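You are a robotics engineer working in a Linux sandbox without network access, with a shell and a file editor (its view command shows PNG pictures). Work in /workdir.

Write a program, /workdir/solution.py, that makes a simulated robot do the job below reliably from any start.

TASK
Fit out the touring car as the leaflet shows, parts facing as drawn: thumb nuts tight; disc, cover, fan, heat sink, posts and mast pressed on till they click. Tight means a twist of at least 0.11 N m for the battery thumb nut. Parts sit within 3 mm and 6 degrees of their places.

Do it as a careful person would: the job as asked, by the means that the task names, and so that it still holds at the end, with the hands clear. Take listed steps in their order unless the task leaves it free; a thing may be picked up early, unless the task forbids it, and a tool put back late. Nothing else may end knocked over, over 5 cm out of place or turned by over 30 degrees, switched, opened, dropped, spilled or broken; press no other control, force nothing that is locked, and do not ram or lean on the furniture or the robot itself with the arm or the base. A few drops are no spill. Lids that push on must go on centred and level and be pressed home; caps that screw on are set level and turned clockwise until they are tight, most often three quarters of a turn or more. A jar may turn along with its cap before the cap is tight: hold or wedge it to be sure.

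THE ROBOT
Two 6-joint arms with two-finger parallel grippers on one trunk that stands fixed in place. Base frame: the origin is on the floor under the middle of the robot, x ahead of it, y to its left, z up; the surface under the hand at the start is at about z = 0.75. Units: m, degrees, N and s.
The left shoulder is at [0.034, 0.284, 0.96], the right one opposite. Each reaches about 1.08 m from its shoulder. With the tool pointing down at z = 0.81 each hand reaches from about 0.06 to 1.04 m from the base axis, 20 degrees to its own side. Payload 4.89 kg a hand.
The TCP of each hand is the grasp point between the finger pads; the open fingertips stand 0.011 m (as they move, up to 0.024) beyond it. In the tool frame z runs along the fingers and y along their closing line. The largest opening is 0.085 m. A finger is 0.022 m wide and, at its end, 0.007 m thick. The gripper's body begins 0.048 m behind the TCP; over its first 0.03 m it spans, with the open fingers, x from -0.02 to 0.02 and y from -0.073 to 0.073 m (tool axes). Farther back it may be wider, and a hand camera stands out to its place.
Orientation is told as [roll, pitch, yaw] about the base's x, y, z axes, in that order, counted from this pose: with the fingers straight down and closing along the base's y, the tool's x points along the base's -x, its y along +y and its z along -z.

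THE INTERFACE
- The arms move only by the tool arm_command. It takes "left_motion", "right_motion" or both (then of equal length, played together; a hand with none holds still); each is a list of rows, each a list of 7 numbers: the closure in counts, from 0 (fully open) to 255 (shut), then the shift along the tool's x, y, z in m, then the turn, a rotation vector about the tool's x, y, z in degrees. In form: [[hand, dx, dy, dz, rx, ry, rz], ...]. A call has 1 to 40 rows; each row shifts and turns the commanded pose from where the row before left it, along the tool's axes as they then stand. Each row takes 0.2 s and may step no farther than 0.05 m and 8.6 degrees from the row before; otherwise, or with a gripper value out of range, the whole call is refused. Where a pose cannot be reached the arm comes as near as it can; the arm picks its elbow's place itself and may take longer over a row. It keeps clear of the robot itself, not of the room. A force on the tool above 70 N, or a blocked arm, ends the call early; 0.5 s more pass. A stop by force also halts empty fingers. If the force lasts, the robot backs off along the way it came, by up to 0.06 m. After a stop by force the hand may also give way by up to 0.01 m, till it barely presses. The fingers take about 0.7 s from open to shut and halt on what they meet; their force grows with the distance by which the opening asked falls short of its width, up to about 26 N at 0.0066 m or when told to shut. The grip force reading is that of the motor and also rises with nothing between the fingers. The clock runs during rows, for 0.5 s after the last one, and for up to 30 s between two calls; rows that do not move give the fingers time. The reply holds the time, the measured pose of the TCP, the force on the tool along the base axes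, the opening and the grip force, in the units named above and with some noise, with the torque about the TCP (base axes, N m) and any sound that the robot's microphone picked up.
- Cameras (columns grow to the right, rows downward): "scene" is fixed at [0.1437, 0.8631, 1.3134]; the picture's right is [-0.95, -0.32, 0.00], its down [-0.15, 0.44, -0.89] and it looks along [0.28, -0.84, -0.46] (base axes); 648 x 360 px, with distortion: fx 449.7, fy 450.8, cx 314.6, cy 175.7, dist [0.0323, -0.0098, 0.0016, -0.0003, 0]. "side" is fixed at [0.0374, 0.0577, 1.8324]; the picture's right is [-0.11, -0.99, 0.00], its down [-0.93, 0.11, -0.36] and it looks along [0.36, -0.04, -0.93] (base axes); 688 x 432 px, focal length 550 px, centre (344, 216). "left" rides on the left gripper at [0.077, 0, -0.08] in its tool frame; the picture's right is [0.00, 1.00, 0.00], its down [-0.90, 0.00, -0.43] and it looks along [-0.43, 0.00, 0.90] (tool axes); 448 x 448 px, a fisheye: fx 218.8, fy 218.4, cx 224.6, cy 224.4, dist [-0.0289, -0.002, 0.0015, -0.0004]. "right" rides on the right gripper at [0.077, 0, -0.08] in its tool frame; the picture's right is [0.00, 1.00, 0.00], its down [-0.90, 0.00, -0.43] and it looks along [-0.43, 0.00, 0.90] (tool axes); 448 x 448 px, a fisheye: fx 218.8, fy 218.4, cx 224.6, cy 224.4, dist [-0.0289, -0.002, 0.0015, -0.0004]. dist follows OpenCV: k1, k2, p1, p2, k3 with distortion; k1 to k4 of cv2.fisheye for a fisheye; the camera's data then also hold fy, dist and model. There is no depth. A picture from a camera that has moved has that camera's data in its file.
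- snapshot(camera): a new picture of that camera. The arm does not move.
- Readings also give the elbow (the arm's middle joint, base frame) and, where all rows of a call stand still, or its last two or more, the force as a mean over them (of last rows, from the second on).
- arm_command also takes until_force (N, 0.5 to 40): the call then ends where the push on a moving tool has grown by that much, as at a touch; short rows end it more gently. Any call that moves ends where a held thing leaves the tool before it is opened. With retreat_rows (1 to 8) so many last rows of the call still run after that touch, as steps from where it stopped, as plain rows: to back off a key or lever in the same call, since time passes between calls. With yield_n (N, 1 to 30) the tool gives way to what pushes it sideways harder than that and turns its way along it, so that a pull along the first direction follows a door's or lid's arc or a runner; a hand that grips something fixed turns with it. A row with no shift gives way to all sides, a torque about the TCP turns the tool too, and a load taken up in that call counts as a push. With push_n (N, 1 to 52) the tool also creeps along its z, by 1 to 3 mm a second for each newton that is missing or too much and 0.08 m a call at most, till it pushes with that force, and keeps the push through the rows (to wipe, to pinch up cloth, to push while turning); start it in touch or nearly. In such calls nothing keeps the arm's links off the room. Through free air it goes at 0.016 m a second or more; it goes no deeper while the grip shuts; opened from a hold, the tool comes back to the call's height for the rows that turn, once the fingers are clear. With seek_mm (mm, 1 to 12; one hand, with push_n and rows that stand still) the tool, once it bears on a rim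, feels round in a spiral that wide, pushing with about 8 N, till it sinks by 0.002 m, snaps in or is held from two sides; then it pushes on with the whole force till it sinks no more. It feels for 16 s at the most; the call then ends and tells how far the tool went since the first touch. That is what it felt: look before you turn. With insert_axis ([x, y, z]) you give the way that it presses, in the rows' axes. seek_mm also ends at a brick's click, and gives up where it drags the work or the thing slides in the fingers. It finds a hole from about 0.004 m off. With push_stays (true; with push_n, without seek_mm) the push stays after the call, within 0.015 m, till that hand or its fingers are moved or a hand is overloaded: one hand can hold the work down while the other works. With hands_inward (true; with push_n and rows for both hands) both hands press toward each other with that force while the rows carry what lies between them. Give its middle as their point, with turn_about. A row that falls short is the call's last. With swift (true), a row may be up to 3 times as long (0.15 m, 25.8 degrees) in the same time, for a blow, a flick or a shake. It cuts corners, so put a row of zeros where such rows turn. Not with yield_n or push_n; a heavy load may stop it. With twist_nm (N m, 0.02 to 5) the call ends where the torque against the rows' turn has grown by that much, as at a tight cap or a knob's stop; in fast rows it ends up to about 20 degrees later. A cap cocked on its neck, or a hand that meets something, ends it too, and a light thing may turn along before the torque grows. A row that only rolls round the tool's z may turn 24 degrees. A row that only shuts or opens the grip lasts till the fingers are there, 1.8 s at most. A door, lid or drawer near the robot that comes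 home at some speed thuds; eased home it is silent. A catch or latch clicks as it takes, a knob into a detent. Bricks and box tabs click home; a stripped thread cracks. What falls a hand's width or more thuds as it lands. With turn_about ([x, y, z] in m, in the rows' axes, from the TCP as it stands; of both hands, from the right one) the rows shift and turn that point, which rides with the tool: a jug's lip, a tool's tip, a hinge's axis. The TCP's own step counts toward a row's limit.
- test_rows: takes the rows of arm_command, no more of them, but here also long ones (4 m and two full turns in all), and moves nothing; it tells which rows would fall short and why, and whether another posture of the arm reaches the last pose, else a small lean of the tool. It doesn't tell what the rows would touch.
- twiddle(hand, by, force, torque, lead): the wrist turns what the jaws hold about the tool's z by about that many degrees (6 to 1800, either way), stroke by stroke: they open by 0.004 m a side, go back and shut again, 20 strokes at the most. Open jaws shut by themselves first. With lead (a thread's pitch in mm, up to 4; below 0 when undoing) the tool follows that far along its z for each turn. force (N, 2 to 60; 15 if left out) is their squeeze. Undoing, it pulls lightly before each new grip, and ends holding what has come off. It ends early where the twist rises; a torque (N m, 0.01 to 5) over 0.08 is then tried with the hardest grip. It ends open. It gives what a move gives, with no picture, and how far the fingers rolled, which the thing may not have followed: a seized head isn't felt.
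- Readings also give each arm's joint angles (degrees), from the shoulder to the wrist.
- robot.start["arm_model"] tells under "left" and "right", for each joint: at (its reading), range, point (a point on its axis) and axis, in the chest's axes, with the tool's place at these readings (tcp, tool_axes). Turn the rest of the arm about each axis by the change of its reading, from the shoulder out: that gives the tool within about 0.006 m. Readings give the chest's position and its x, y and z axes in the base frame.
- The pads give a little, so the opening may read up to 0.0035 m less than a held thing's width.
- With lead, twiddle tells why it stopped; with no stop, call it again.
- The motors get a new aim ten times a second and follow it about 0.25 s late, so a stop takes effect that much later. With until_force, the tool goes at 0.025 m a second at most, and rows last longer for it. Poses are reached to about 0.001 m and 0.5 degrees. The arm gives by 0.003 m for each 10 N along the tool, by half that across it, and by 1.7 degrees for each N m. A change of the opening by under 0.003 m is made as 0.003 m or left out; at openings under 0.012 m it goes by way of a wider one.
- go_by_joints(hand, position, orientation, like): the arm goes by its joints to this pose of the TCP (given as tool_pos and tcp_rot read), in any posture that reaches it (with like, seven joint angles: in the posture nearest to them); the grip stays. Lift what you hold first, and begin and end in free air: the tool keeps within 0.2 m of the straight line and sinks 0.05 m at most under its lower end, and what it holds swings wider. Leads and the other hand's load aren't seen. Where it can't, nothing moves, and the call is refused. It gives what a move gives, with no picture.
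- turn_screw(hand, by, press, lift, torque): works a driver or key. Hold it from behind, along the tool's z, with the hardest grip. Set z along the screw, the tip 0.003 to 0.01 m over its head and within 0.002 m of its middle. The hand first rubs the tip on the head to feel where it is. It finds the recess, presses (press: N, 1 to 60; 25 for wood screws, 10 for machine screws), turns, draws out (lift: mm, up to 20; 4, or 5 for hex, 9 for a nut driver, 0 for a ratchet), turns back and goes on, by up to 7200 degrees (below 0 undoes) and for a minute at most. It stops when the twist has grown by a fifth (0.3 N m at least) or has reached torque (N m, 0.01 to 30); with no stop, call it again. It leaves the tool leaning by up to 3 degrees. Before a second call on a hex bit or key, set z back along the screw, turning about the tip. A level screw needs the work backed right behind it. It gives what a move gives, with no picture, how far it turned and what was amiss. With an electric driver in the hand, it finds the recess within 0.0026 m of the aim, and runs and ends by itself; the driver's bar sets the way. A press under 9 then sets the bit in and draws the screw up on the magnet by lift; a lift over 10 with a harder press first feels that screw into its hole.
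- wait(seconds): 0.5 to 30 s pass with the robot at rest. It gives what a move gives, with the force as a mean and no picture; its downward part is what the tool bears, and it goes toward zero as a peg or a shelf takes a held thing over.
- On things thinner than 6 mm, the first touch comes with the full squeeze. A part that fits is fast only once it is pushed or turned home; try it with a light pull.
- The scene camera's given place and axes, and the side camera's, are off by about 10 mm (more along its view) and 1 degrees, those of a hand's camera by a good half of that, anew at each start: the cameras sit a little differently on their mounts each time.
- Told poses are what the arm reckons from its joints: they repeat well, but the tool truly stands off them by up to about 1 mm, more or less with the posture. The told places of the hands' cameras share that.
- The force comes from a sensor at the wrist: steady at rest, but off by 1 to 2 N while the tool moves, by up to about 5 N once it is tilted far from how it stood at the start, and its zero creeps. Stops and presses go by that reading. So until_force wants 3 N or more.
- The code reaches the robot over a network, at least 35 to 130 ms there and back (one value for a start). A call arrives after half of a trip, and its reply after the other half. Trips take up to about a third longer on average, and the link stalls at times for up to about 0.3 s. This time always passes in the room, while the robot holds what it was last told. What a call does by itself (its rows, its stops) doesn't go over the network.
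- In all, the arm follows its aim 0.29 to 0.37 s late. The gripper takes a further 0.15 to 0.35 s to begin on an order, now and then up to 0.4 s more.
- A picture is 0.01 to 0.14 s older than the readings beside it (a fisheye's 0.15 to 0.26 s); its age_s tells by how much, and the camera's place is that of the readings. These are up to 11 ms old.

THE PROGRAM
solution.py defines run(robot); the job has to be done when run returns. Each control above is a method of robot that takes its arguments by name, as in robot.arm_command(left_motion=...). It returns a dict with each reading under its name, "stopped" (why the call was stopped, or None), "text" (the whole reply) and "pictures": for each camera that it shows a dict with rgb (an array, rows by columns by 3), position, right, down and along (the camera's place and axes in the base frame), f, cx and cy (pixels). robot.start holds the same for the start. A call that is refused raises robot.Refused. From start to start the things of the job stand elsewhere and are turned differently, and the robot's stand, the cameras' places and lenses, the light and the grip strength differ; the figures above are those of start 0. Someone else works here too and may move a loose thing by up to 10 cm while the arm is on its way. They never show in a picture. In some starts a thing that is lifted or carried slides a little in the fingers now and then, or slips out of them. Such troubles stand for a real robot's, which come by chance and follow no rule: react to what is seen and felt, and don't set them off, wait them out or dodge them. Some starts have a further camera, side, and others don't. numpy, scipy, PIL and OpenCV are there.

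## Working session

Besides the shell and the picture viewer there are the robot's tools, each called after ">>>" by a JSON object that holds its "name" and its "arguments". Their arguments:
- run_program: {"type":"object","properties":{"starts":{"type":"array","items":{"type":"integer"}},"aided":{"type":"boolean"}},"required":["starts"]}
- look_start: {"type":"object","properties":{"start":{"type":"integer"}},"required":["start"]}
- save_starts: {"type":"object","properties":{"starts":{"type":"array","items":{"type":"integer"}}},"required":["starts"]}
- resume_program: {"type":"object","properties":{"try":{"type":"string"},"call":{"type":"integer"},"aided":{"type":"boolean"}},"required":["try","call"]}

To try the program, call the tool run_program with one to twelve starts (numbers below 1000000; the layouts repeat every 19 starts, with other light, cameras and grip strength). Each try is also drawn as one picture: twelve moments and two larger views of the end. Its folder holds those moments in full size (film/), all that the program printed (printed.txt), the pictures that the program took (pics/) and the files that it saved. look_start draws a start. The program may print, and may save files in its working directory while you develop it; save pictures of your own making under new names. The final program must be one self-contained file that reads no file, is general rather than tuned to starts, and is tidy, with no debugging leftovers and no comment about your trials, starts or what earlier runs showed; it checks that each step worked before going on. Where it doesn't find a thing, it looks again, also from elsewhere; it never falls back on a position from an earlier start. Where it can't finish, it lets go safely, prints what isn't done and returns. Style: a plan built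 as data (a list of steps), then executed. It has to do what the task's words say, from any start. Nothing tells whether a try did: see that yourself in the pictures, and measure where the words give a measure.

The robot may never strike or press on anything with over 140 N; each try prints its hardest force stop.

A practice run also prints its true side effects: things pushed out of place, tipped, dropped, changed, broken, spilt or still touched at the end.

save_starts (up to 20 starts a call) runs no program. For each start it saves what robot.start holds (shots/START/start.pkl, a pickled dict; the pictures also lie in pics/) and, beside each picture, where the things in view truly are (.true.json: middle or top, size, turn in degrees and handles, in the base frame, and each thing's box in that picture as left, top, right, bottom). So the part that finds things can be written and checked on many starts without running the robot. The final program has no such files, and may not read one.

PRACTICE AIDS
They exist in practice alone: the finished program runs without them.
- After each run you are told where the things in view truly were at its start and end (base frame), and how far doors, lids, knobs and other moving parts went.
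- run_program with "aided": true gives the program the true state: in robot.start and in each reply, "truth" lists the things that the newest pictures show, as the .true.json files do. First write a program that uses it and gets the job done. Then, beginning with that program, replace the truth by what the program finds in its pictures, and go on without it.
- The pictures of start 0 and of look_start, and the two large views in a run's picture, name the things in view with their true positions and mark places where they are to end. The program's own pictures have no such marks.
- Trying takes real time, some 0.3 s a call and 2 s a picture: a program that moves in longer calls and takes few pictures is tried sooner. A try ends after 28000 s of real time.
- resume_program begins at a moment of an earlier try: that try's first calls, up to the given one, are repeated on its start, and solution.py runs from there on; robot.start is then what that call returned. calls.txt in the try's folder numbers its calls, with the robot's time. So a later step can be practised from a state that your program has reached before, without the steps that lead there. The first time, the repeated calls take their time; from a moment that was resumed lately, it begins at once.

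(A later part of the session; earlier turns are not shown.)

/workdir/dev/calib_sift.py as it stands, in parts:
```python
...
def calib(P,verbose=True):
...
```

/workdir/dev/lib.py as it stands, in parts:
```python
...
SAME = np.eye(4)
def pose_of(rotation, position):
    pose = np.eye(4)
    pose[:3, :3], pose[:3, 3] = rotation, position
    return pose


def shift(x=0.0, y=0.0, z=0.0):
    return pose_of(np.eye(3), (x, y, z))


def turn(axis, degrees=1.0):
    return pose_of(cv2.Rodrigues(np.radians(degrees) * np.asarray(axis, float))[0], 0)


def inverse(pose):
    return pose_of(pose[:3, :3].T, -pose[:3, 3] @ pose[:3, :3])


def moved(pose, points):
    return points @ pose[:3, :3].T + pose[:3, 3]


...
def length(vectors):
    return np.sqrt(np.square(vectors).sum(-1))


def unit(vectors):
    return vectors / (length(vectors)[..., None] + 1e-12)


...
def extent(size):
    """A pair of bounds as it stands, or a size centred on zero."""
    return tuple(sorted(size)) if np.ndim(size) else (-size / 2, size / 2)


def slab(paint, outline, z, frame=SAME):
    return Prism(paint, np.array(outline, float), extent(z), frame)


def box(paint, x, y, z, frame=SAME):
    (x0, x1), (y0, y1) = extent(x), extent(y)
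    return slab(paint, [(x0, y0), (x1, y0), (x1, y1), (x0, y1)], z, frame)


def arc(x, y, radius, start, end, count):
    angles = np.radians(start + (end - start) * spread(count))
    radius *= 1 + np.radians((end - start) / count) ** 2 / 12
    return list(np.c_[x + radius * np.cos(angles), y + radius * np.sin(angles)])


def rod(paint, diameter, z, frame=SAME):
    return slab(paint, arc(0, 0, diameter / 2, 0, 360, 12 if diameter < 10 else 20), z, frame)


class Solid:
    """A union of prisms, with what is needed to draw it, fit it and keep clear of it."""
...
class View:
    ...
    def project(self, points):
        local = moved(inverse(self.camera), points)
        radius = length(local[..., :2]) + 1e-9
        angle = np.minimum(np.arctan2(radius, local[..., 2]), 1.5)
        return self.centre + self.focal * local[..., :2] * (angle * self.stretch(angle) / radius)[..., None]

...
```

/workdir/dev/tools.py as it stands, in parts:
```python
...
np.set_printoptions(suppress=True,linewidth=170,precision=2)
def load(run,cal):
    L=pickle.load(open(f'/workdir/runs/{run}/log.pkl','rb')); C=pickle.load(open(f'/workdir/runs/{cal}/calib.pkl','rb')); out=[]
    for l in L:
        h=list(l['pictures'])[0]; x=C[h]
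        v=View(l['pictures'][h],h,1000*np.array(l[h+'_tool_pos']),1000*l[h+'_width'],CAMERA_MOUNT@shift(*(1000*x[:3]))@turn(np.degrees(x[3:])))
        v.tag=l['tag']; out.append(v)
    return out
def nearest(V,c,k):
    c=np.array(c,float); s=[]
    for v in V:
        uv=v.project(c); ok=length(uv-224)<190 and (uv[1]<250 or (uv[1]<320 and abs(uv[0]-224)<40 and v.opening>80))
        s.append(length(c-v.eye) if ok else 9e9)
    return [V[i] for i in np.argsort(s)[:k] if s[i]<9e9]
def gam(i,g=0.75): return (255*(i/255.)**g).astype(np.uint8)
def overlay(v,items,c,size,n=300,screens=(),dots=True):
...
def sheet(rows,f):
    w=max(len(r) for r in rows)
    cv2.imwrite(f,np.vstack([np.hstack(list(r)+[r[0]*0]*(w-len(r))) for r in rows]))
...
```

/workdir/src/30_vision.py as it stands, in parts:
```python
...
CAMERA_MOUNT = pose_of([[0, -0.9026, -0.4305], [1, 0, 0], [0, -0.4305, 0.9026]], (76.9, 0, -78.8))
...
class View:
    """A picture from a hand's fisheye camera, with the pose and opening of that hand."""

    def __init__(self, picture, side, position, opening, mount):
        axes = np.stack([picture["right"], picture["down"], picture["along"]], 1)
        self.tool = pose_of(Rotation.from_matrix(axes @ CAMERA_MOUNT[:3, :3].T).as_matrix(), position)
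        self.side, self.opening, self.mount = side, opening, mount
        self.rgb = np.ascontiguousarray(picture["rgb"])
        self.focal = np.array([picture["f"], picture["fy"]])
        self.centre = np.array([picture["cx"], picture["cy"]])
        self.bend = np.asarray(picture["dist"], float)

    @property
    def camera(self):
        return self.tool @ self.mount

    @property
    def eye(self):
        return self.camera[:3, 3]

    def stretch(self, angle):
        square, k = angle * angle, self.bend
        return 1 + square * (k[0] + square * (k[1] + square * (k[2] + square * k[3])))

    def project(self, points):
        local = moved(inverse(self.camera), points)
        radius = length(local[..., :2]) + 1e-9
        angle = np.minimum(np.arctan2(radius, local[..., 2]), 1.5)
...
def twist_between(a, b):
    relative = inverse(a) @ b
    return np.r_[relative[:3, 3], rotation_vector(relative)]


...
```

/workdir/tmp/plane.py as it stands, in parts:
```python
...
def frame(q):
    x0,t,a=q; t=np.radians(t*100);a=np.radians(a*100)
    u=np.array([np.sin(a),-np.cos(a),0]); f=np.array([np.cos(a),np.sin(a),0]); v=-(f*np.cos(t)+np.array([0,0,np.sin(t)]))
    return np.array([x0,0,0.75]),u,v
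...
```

View /workdir/tmp/a.png

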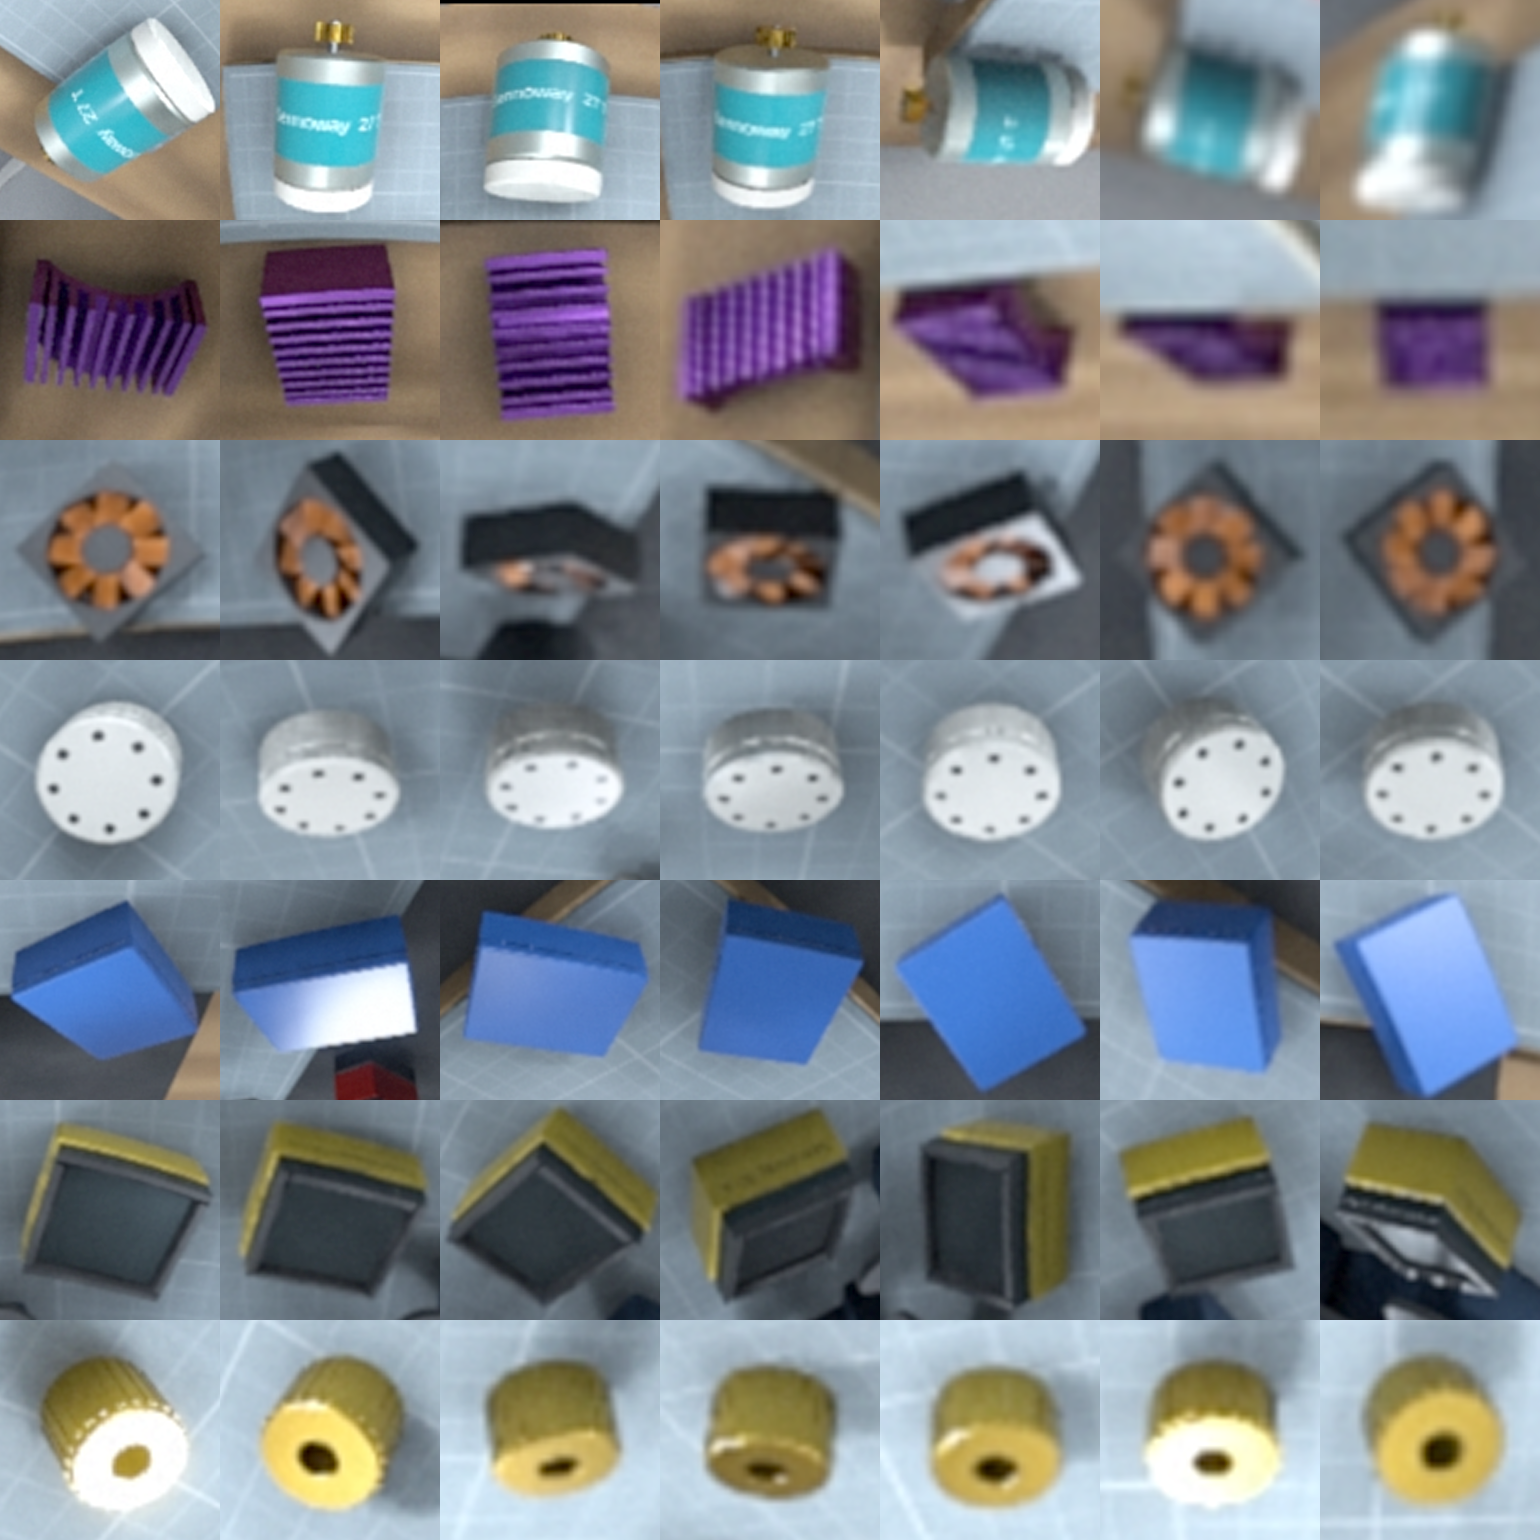

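```bash
cd /workdir; cat > src/20_models.py <<'E'
# ---------------------------------------------------------------------------------------------
# The parts, each in a frame that is level and faces forward when the part is seated
# ---------------------------------------------------------------------------------------------

ALONG_X, ALONG_Y = turn(Y, 90), turn(X, -90)
TWO_WAYS = [SAME, turn(Z, 180)]
FOUR_WAYS = [turn(Z, angle) for angle in range(0, 360, 90)]
ANY_WAY = [turn(Z, angle) for angle in range(0, 360, 15)]
EITHER_FACE = [SAME, turn(X, 180)]


@dataclass
class Handle:
    """Two opposite patches for the pads, a width apart along the y axis of a frame."""
    frame: np.ndarray
    width: float
    size: tuple
    round: bool = False


def flats(x, y, z, axes="xyz"):
    """The handles of a box, closed on along the named axes."""
    bounds = np.array([extent(x), extent(y), extent(z)], float)
    sizes, centre = np.ptp(bounds, axis=1), shift(*bounds.mean(1))
    frames = {"x": (turn(Z, 90), [1, 0, 2]), "y": (SAME, [0, 1, 2]), "z": (turn(X, 90), [0, 2, 1])}
    return [Handle(centre @ frame, sizes[b], (sizes[a], sizes[c])) for frame, (a, b, c) in map(frames.get, axes)]


def rounds(diameter, z, frame=SAME):
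    """The handles of a cylinder, closed on across its axis."""
    low, high = extent(z)
    return [Handle(frame @ shift(z=(low + high) / 2) @ spin, diameter, (0, high - low), True)
            for spin in ANY_WAY[:12]]


def face(z):
    """The thin span of something printed on a face at this height."""
    return z, z + np.sign(z) * 0.05


def stadium(paint, width, span, z, frame=SAME):
    centre = (span - width) / 2
    return slab(paint, arc(0, centre, width / 2, 0, 180, 8) + arc(0, -centre, width / 2, 180, 360, 8), z, frame)


def rim(paint, x, y, wall, z, frame=SAME):
    """Four walls round an opening of x by y."""
    return ([box(paint, (side * x / 2, side * (x / 2 + wall)), y + 2 * wall, z, frame) for side in (1, -1)]
            + [box(paint, x, (side * y / 2, side * (y / 2 + wall)), z, frame) for side in (1, -1)])


@dataclass(eq=False)
class Kind:
    """A kind of part: its shape, the paints that give it away, its like turns and its handles."""
    name: str
    prisms: list
    marks: tuple
    turns: list
    handles: list
    count: int = 1

    @cached_property
    def solid(self):
        return Solid(self.prisms)


MOTOR = Kind(
    "motor",
    [rod("white", 34.5, (17.5, 25), ALONG_Y), rod("steel", 36, (8.5, 17.5), ALONG_Y),
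     rod("teal", 36, (-17.3, 8.5), ALONG_Y), rod("steel", 36, (-25, -17.3), ALONG_Y),
     rod("steel", 3, (-29.5, -25), ALONG_Y), rod("brass", 10.5, (-35, -29.5), ALONG_Y)],
    ("teal",), [turn(Y, angle) for angle in range(0, 360, 15)], rounds(36, (-25, 17), ALONG_Y))
CONTROLLER = Kind(
    "speed controller",
    [box("yellow", 34, 32, (-10.5, 4.3)), box("black", 32, 30.5, (4.3, 10.5))],
    ("yellow",), TWO_WAYS, flats(34, 32, (-10.5, 4.3), "xy"))
RECEIVER = Kind(
    "receiver",
    [box("cream", 30, 22, 16), box("green", 25, 17.5, face(8))],
    ("green", "cream"), TWO_WAYS, flats(30, 22, 16))
SERVO = Kind(
    "servo",
    [box("black", 40, 20, (-20.5, -12.5)), box("red", 40, 20, (-12.5, 4.3)), box("black", 40, 20, (4.3, 12.3)),
     rod("black", 15.5, (12.3, 15.3), shift(9.8)), rod("brass", 5, (15.3, 20.5), shift(9.8))],
    ("red",), [SAME], flats(40, 20, (-20.5, 12.3), "xy"))
HEAT_SINK = Kind(
    "heat sink",
    [box("purple", 37, 26, (-2, 8))]
    + [slab("purple", [(side * x, z) for x, z in [(7, -2), (14, -8), (18.5, -8), (18.5, -2)][::side]], 26,
            turn(X, 90)) for side in (1, -1)],
    ("purple",), TWO_WAYS, flats(37, 26, 16, "x") + flats(37, 26, (-2, 8), "y"))
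FAN = Kind(
    "fan",
    [box("black", 25, 25, 11), rod("orange", 22, face(5.5)), rod("black", 9.6, face(5.55))],
    ("orange",), FOUR_WAYS, flats(25, 25, 11, "xy"))
COVER = Kind(
    "cover",
    [box("blue", 37, 29, (4, 6.5))] + rim("blue", 31.4, 23.4, 2.8, (-6.5, 4)),
    ("blue",), TWO_WAYS, flats(37, 29, 13, "xy"))
DISC = Kind(
    "disc",
    [rod("white", 20, 9), rod("shade", 6, face(-4.5))],
    ("white",), ANY_WAY, rounds(20, 9))
FOAM = Kind(
    "foam bumper",
    [slab("foam", [(18, -25), (18, 25)] + arc(-5.6, 53.3, 12.6, 25, 180, 5) + arc(-5.6, -53.3, 12.6, 180, 335, 5),
          18)]
    + [rod("shade", 7, face(z), shift(-7.6, y)) for y in (30, -30) for z in (9, -9)],
    ("foam",), EITHER_FACE, flats(36, 50, 18, "x"))
TRANSPONDER = Kind(
    "transponder",
    [box("red", 17, 24, 12), box("white", 14, 14, face(6))],
    ("red",), TWO_WAYS, flats(17, 24, 12))
BATTERY = Kind(
    "battery",
    [box("black", 96, 47, 25), box("teal", 80, 38, face(12.5)), box("white", (-37.3, -3.8), 31, face(12.55))],
    ("teal",), TWO_WAYS, flats(96, 47, 25, "yz"))
PLATE = Kind(
    "bumper plate",
    [stadium("orange", 18, 78, (-6, -3.2)), box("orange", 6.6, 27, (-3.2, 6))]
    + [rod("shade", 7.3, (-6.05, -3.15), shift(0, y)) for y in (30, -30)],
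    ("orange",), TWO_WAYS, flats(6.6, 27, (-3.2, 6), "xy"))
STRAP = Kind(
    "strap",
    [stadium("red", 18, 138, (-6, -3.2), turn(Z, 90)), box("red", 55.5, 7, (-3.2, 6))]
    + [rod("shade", 5.5, (-6.05, -3.15), shift(x)) for x in (60, -60)],
    ("red",), TWO_WAYS, flats(55.5, 7, (-3.2, 6), "yx"))
MAST = Kind(
    "mast",
    [rod("black", 11.5, (-42.5, -27)), rod("green", 3, (-27, 35.5)), rod("black", 4.6, (35.5, 42.5))],
    ("green",), ANY_WAY, rounds(11.5, (-42.5, -27)))
NUT = Kind(
    "thumb nut",
    [rod("brass", 16, 11), rod("shade", 5, 11.1)],
    ("brass",), ANY_WAY, rounds(16, 11), count=2)
POST = Kind(
    "post",
    [rod("white", 13, (-23, -8)), rod("white", 7, (-8, 23)), rod("white", 14, (10.3, 12.4)),
     rod("shade", 7.5, face(-23))],
    ("white",), ANY_WAY, rounds(13, (-23, -8)) + rounds(7, (12.4, 23)), count=4)


# ---------------------------------------------------------------------------------------------
# The car and its bench, in the car's frame: x forward, y left, z up from the board it stands on
# ---------------------------------------------------------------------------------------------

TABLE_TOP, DECK_TOP, WALL_X = -16.0, 29.0, -660.0
BOARD = (-399, 399), (-106, 202)
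MAT = (-115, 335), (-276, 223)
TABLE = (-660, 660), (-600, 263)
BAYS = [(85, -36, 17, 24, 33), (0, -33, 96, 47, 36), (72, 36, 40, 20, 41), (21, 36, 30, 22, 36),
        (-25, 36, 34, 32, 35), (-73, 32, 36, 50, 40)]
BAY_PLAY, BAY_WALL = 1.4, 3.0


def car_prisms():
    prisms = [box("dark", 212, 132, (0, 26)), box("dark", 200, 116, (26, DECK_TOP)),
              box("dark", (-150, 190), 66, (0, 26)), box("dark", (-150, 170), 40, (26, DECK_TOP)),
              box("dark", (167, 196), 102, (26, DECK_TOP)), box("dark", (-158, -139), 72, (72, 75.5)),
              rod("blue", 5, 220, shift(0, 3, 34.3) @ ALONG_X), rod("steel", 4.5, (DECK_TOP, 38), shift(-87, -49))]
    for x, y, long, wide, top in BAYS:
        prisms += rim("steel", long + BAY_PLAY, wide + BAY_PLAY, BAY_WALL, (DECK_TOP, top), shift(x, y))
    for side in (1, -1):
        prisms += [rod("steel", 6.4, (DECK_TOP, 60), shift(184, side * 30)),
                   rod("steel", 6.4, (75.5, 84), shift(-150, side * 28)),
                   rod("blue", 8.5, (DECK_TOP, 54), shift(side * 60, -33)),
                   rod("steel", 4.5, (54, 67.5), shift(side * 60, -33)),
                   box("dark", (side * 110, side * 145), 36, (DECK_TOP, 64)),
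                   box("dark", (side * 134, side * 139), 76, (64, 90)),
                   box("dark", (side * 108, side * 146), 138, (26, 38)),
                   box("dark", (side * 120, side * 138), 138, (38, 67))]
        for end in (1, -1):
            prisms += [rod("dark", 63, (side * 69, side * 93), shift(end * 128, 0, 50.3) @ ALONG_Y),
                       rod("dark", 15, 54, shift(end * 124, side * 42, 62) @ turn((side * 20, -end * 14, 0)))]
    return prisms


CAR = Solid(car_prisms())
FIXTURES = Solid(rim("cream", 37.4, 51.4, BAY_WALL, (0, 6), shift(-254, -51))
                 + [rod("cream", 6, (0, 5), shift(x, y)) for x in (265, 345) for y in (123, 173)])
BIN = Solid([box("white", (425, 690), (-345, 20), (TABLE_TOP, 110))], step=6)
LEAFLET = Solid([box("white", 423, (0, 297), (-3, 0), turn(Z, 180) @ turn(X, 60))], step=6)
LANDMARKS = Solid(
    [box("board", *BOARD, (-0.1, 0))]
    + [box(paint, long + BAY_PLAY + grow, wide + BAY_PLAY + grow, (top - 0.1, top + lift), shift(x, y))
       for x, y, long, wide, top in BAYS for paint, grow, lift in (("steel", 2 * BAY_WALL, 0), ("dark", 0, 0.02))],
    step=4)


def within(points, bounds, margin=0.0):
    (x0, x1), (y0, y1) = bounds
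    x, y = points[..., 0], points[..., 1]
    return (x > x0 + margin) & (x < x1 - margin) & (y > y0 + margin) & (y < y1 - margin)


def ground(points):
    """The height of the board or the table under these points."""
    return np.where(within(points, BOARD), 0.0, TABLE_TOP)


# ---------------------------------------------------------------------------------------------
# The hand, in its tool frame
# ---------------------------------------------------------------------------------------------

WIDE_OPEN, PAD_WIDTH, PAD_LENGTH = 85.0, 22.0, 37.5


def counts_for(opening):
    return float(np.interp(opening, [0, 13.2, 28.2, 52.3, 85.1], [255, 215, 170, 100, 0]))


def fingertip(opening):
    """How far the fingertips stand beyond the grasp point at this opening."""
    return np.sqrt(57.5 ** 2 - (opening / 2 - 5.7) ** 2) - 33.2


def hand_blocks(narrow, wide):
    """The hand between two openings as blocks that run back from a front.

    Each row holds the bounds in x, the bounds in the distance from the middle along y, the front
    along z, and the room that the block needs beyond the usual margin.
    """
    inner, outer, tip = narrow / 2, wide / 2, fingertip(narrow)
    return np.array([(-11, 11, inner, outer + 7, tip, 0),
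                     (-7.5, 7.5, inner, outer + 13.2, tip - 7.5, 0),
                     (-20, 20, inner + 1, outer + 17, tip - 36, 0.5),
                     (-15, 15, inner + 1, outer + 33, tip - 42, 1),
                     (-20, 20, 0, max(outer + 33, 64), -48, 1.5),
                     (-40, 40, 0, 45, -78, 4),
                     (-52, 52, 0, 52, -135, 6),
                     (0, 100, 0, 22, -62, 5)])


@lru_cache(maxsize=None)
def finger_pads(opening):
    tip = fingertip(opening)
    outline = arc(6.2, tip - 4.5, 4.5, 0, 90, 4) + arc(-6.8, tip - 4.5, 4.5, 90, 180, 4)
    outline += [(-11.3, tip - PAD_LENGTH), (10.7, tip - PAD_LENGTH)]
    return Solid([slab("dark", outline, (side * (opening / 2 + 0.15), side * (opening / 2 + 6.8)), turn(X, 90))
                  for side in (1, -1)])


@lru_cache(maxsize=None)
def hand_solid(opening):
    """What of the hand can stand in its camera's way."""
    return Solid([box("dark", (x0 - 0.5, x1 + 0.5), (side * near, side * (far + 0.5)), (-110, front + 0.5))
                  for x0, x1, near, far, front, _ in hand_blocks(opening, opening)[:6] for side in (1, -1)])


E
cat > src/40_arm.py <<'E'
# ---------------------------------------------------------------------------------------------
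# The arms
# ---------------------------------------------------------------------------------------------

HAND_DOWN = turn(Y, 180)
ROW_SHIFT, ROW_TURN, ROW_COUNT = 45.0, 8.2, 40


class Trouble(Exception):
    """Something did not go as planned."""


def signed_angle(a, b, axis):
    return np.degrees(np.arctan2(np.cross(a, b) @ axis, a @ b - (a @ axis) * (b @ axis)))


def wrapped(angle, middle=0.0):
    return (angle - middle + 180) % 360 - 180 + middle


class Linkage:
    """The six joints of an arm in the base frame, kept in the posture that they start in."""

    def __init__(self, model, chest):
        used = [i for i, (low, high) in enumerate(model["range"]) if high > low]
        self.angles, self.ranges = np.array(model["at"])[used], np.array(model["range"])[used]
        self.axes = unit(np.array(model["axis"])[used] @ chest[:3, :3].T)
        self.points = moved(chest, 1000 * np.array(model["point"])[used])
        self.tool = chest @ pose_of(np.transpose(model["tool_axes"]), 1000 * np.array(model["tcp"]))
        self.wrist = self.points[4] + self.axes[4] * ((self.points[5] - self.points[4]) @ self.axes[4])

    def joint(self, index, change):
        return shift(*self.points[index]) @ turn(self.axes[index], change) @ shift(*-self.points[index])

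    def solve(self, tool):
        """The joint angles for a tool pose and the places of elbow and wrist, or None."""
        axes, points, motion = self.axes, self.points, tool @ inverse(self.tool)
        up, across, wrist = axes[0], axes[1], moved(motion, self.wrist)
        reach = (wrist - points[0]) * (1, 1, 0)
        aside = (self.wrist - points[0]) @ across / length(reach)
        if abs(aside) > 0.8:
            return None
        ahead = np.cross(across, Z)
        first = signed_angle(ahead, reach, up) - up[2] * np.degrees(np.arcsin(aside))
        swung = inverse(self.joint(0, first)) @ motion
        last_axis = swung[:3, :3] @ axes[5]
        fifth_axis = unit(np.cross(across, last_axis)) * np.sign(np.cross(across, axes[5]) @ axes[4])
        pitch = signed_angle(axes[4], fifth_axis, across)
        fourth_point = moved(swung, self.wrist) + turn(across, pitch)[:3, :3] @ (points[3] - self.wrist)
        upper, lower, span = (v - (v @ across) * across for v in
                              (points[2] - points[1], points[3] - points[2], fourth_point - points[1]))
        cosine = (span @ span - upper @ upper - lower @ lower) / (2 * length(upper) * length(lower))
        if abs(cosine) > 0.98:
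            return None
        third = np.degrees(np.arccos(cosine)) - signed_angle(upper, lower, across)
        second = signed_angle(upper + turn(across, third)[:3, :3] @ lower, span, across)
        levelled = inverse(turn(across, pitch)) @ swung
        fifth = signed_angle(axes[5], levelled[:3, :3] @ axes[5], axes[4])
        sixth = signed_angle(axes[4], (inverse(turn(axes[4], fifth)) @ levelled)[:3, :3] @ axes[4], axes[5])
        changes = np.array([first, second, third, second + third - pitch, fifth, sixth])
        angles = wrapped(self.angles + changes, self.ranges.mean(1))
        if (angles < self.ranges[:, 0] + 6).any() or (angles > self.ranges[:, 1] - 6).any():
            return None
        elbow = moved(self.joint(1, second), points[2])
        return angles, np.vstack([moved(self.joint(0, first), np.array([elbow, fourth_point])), wrist])


class Arm:
    """One arm with its hand and camera. Its poses are in the bench's frame, as it sees that."""

    def __init__(self, robot, side):
        self.robot, self.side, self.reading = robot, side, robot.start
        chest = pose_of(np.transpose(robot.start["chest axes"]), 1000 * np.array(robot.start["chest position"]))
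        self.linkage = Linkage(robot.start["arm_model"][side], chest)
        self.base, self.mount = SAME, CAMERA_MOUNT
        self.counts = counts_for(self.opening)

    def read(self, name):
        return np.array(self.reading[f"{self.side}_{name}"], float)

    @property
    def tool(self):
        rotation = Rotation.from_euler("xyz", self.read("tcp_rot"), degrees=True).as_matrix()
        return self.base @ pose_of(rotation, 1000 * self.read("tool_pos")) @ HAND_DOWN

    @property
    def opening(self):
        return 1000 * float(self.read("width"))

    def posture(self, tool):
        """The joint angles for a tool pose and the places of elbow and wrist, or None."""
        solution = self.linkage.solve(inverse(self.base) @ tool)
        return solution and (solution[0], moved(self.base, solution[1]))

    def rows(self, way, stride=ROW_SHIFT):
        rows, here = [], self.tool
        for there in way:
            twist = twist_between(here, there)
            count = int(np.ceil(max(length(twist[:3]) / stride, length(twist[3:]) / ROW_TURN, 1e-9)))
            for done in np.arange(count) / count:
                step = twist[:3] @ turn(twist[3:], done)[:3, :3] / count / 1000
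                rows.append([self.counts, *step.tolist(), *(twist[3:] / count).tolist()])
            here = there
        return rows

    def still(self, count):
        return [[self.counts] + [0.0] * 6] * count

    def send(self, rows, **options):
        """Play rows, and tell why they were stopped, if they were."""
        for start in range(0, len(rows), ROW_COUNT):
            self.reading = self.robot.arm_command(**{f"{self.side}_motion": rows[start:start + ROW_COUNT]}, **options)
            if self.reading["stopped"]:
                break
        return self.reading["stopped"]

    def follow(self, way, stride=ROW_SHIFT):
        """Go through free air along the poses of a way."""
        stopped = self.send(self.rows(way, stride) + self.still(1))
        if stopped:
            raise Trouble(f"the {self.side} arm was {stopped}")

    def set_opening(self, opening):
        self.counts = counts_for(opening)
        self.send(self.still(3))

    def picture(self):
        picture = self.robot.snapshot(camera=self.side)["pictures"][self.side]
        return View(picture, self)


E
python3 - <<'E'
import re
s=open('/workdir/src/30_vision.py').read()
old=s[s.index('    def __init__(self, picture, side'):s.index('        self.rgb = ')]
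new='''    def __init__(self, picture, arm):
        axes = np.stack([picture["right"], picture["down"], picture["along"]], 1)
        rotation = Rotation.from_matrix(axes @ CAMERA_MOUNT[:3, :3].T).as_matrix()
        self.arm, self.told = arm, pose_of(rotation, 1000 * arm.read("tool_pos"))
        self.opening = round(arm.opening, 1)
'''
s=s.replace(old,new)
s=s.replace('''    @property
    def camera(self):
        return self.tool @ self.mount
''','''    @property
    def tool(self):
        return self.arm.base @ self.told

    @property
    def camera(self):
        return self.tool @ self.arm.mount
''')
open('/workdir/src/30_vision.py','w').write(s)
s=open('/workdir/dev/tools.py').read()
old=s[s.index('def load(run,cal)'):s.index('def nearest')]
new='''class FakeArm:
    def __init__(s,side,base=SAME,mount=CAMERA_MOUNT): s.side,s.base,s.mount=side,base,mount
    def read(s,n): return np.array(s.reading[f'{s.side}_{n}'],float)
    @property
    def opening(s): return 1000*float(s.read('width'))
def load(run,cal=None,base=SAME):
    L=pickle.load(open(f'/workdir/runs/{run}/log.pkl','rb')); out=[]
    C=pickle.load(open(f'/workdir/runs/{cal}/calib.pkl','rb')) if cal else dict(left=np.zeros(6),right=np.zeros(6))
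    A={h:FakeArm(h,base,CAMERA_MOUNT@shift(*(1000*C[h][:3]))@turn(np.degrees(C[h][3:]))) for h in ('left','right')}
    for l in L:
        h=list(l['pictures'])[0]; A[h].reading=l
        v=View(l['pictures'][h],A[h]); v.side=h
        v.tag=l['tag']; out.append(v)
    return out
T0=shift(543.2,25,766)@turn(Z,89.94)
'''
open('/workdir/dev/tools.py','w').write(s.replace(old,new))
E
cat > tmp/t.py <<'E'
from tools import *
class R: start=pickle.load(open('shots/0/start.pkl','rb'))
L=pickle.load(open('runs/007_start0/log.pkl','rb'))
A={h:Arm(R,h) for h in('left','right')}
t=time.time(); E=[]
for l in L:
    h=list(l['pictures'])[0]; a=A[h]; a.reading=l; s=a.posture(a.tool); q=np.delete(l[h+'_joint angles'],2)
    if s is None: print('none',q); continue
    E.append(np.r_[s[0]-q,s[1][0]-1000*np.array(l[h+'_elbow'])])
print(np.abs(E).max(0),(time.time()-t)/len(L))
V=[v for v in load('006_start0','007_start0',inverse(T0))+load('007_start0','007_start0',inverse(T0)) if v.tag=='car']
rows=[]
for c,sz in (((160,0,45),190),((-140,0,60),190),((0,60,30),260)):
    vs=nearest(V,c,24); rows.append([overlay(v,[(CAR,SAME)],c,sz,400,[(hand_solid(v.opening),v.tool)]) for v in (vs[0],vs[4],vs[9],vs[-1])])
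sheet(rows,'tmp/a.png')
E
time ./py tmp/t.py
```

```text
none [ 17.4  -3.7 159.  189.2  99.9  14.4]
none [ -8.7 -11.3 159.4 152.4  55.  -82.6]
none [-13.7 -26.8 158.8 162.1  82.8 -11.8]
none [  4.6   0.8 159.6 174.   57.4 -66.2]
[0.12 0.19 0.15 0.32 0.12 0.12 1.43 0.7  0.72] 0.00040036003764082746
real	0m2.834s
user	0m2.302s
sys	0m0.452s
```

View /workdir/tmp/a.png

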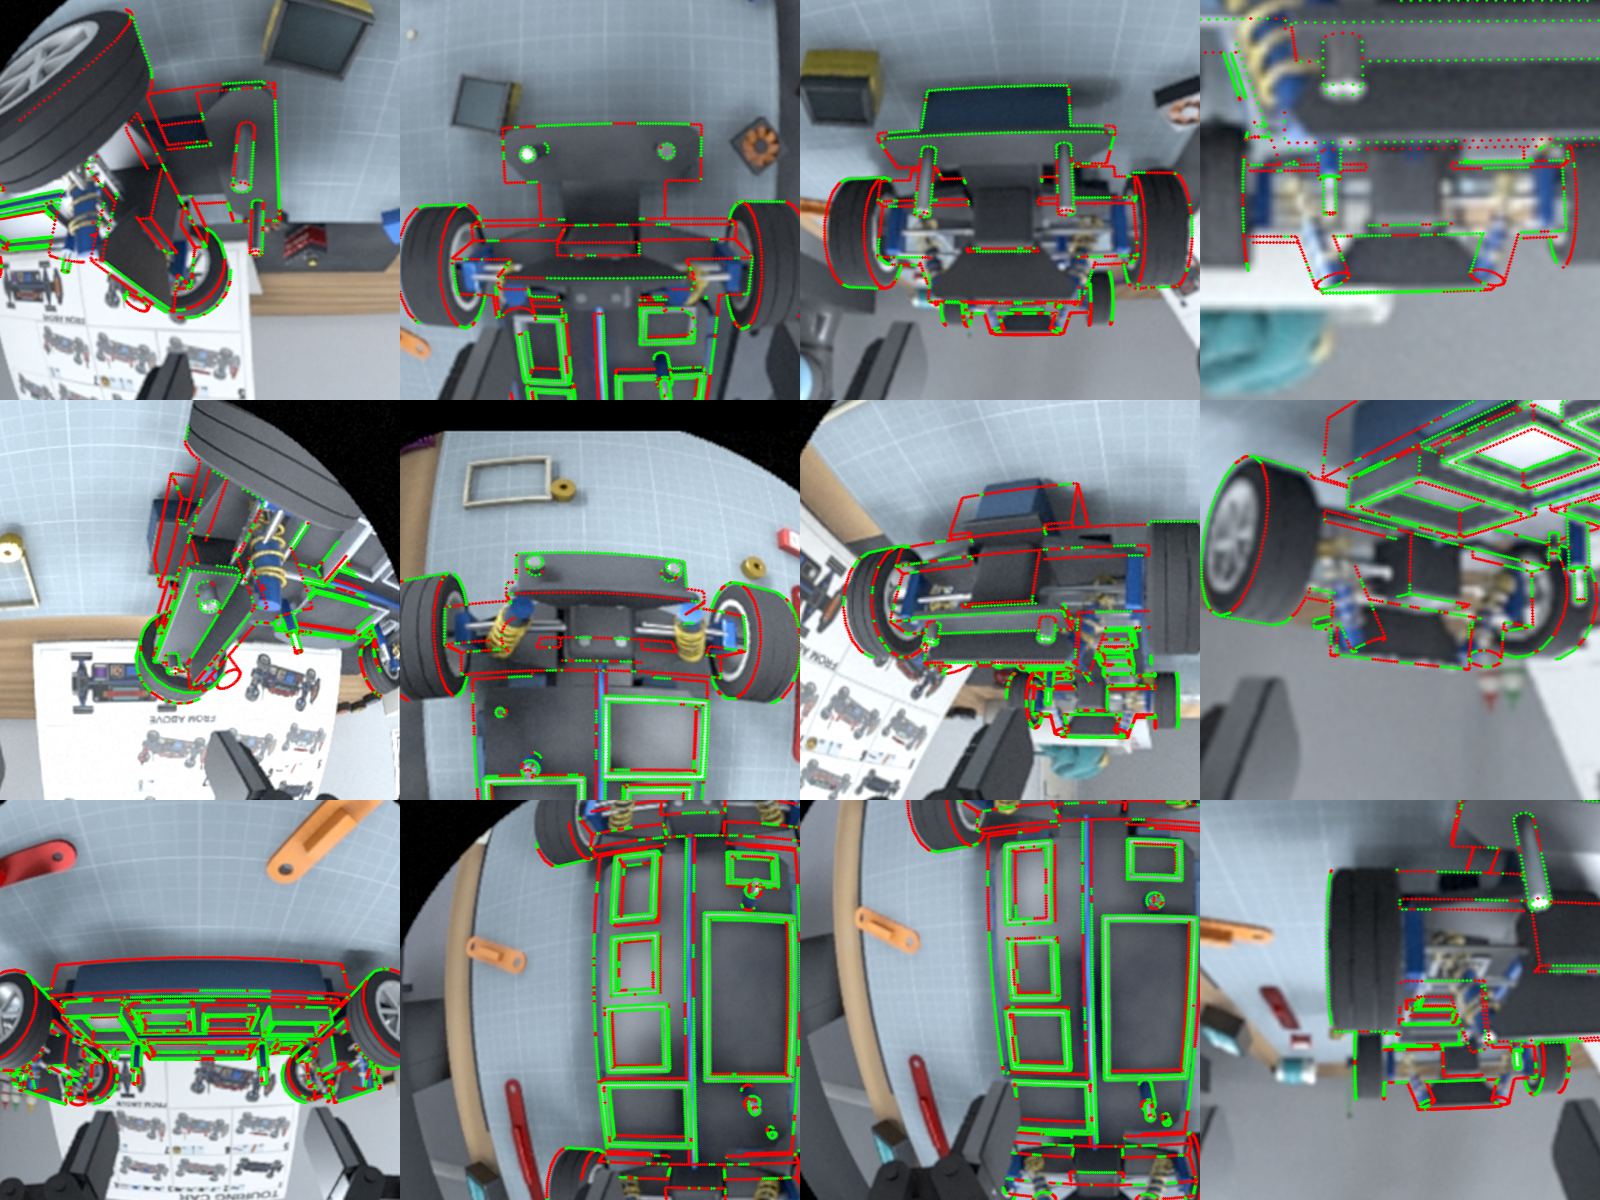

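```bash
cd /workdir; cat > tmp/t.py <<'E'
from tools import *
V=[v for v in load('006_start0','007_start0',inverse(T0))+load('007_start0','007_start0',inverse(T0)) if v.tag!='finger']
def orth(v,z,xs,ys):
    U,W=np.meshgrid(xs,ys); uv=v.project(np.stack([U,W,0*U+z],-1)); return cv2.remap(v.rgb,uv.astype(np.float32),None,cv2.INTER_CUBIC)[:,:,::-1]
rows=[]
for c,want in (((0,65,0),(0,1,.7)),((0,-65,0),(0,-1,1.2)),((180,0,0),(1,0,.7)),((160,35,0),(.5,1,.6)),((-150,0,0),(-1,0,.7)),((-120,40,0),(-1,.7,.5))):
    c=np.array(c,float); vs=[v for v in nearest(V,c,300)]; vs.sort(key=lambda v:-unit(v.eye-c)@unit(np.array(want))+length(v.eye-c)/1500)
    r=[]
    for v in vs[:2]:
        xs=c[0]+np.arange(130,-130,-1/3);ys=c[1]+np.arange(-45,45,1/3)
        im=gam(orth(v,0,xs,ys),0.6).copy()
        for i,x in enumerate(xs):
            if abs(x-round(x/20)*20)<.1: cv2.line(im,(i,0),(i,8),(0,0,255)); cv2.putText(im,str(round(x)),(i-10,20),0,.35,(0,0,255))
        for i,y in enumerate(ys):
            if abs(y-round(y/10)*10)<.1: cv2.line(im,(0,i),(8,i),(0,0,255)); cv2.putText(im,str(round(y)),(10,i+4),0,.35,(0,0,255))
        r.append(im)
    rows.append(r)
sheet(rows,'tmp/a.png')
E
time ./py tmp/t.py
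```

```text
real	0m0.882s
user	0m0.702s
sys	0m0.176s
```

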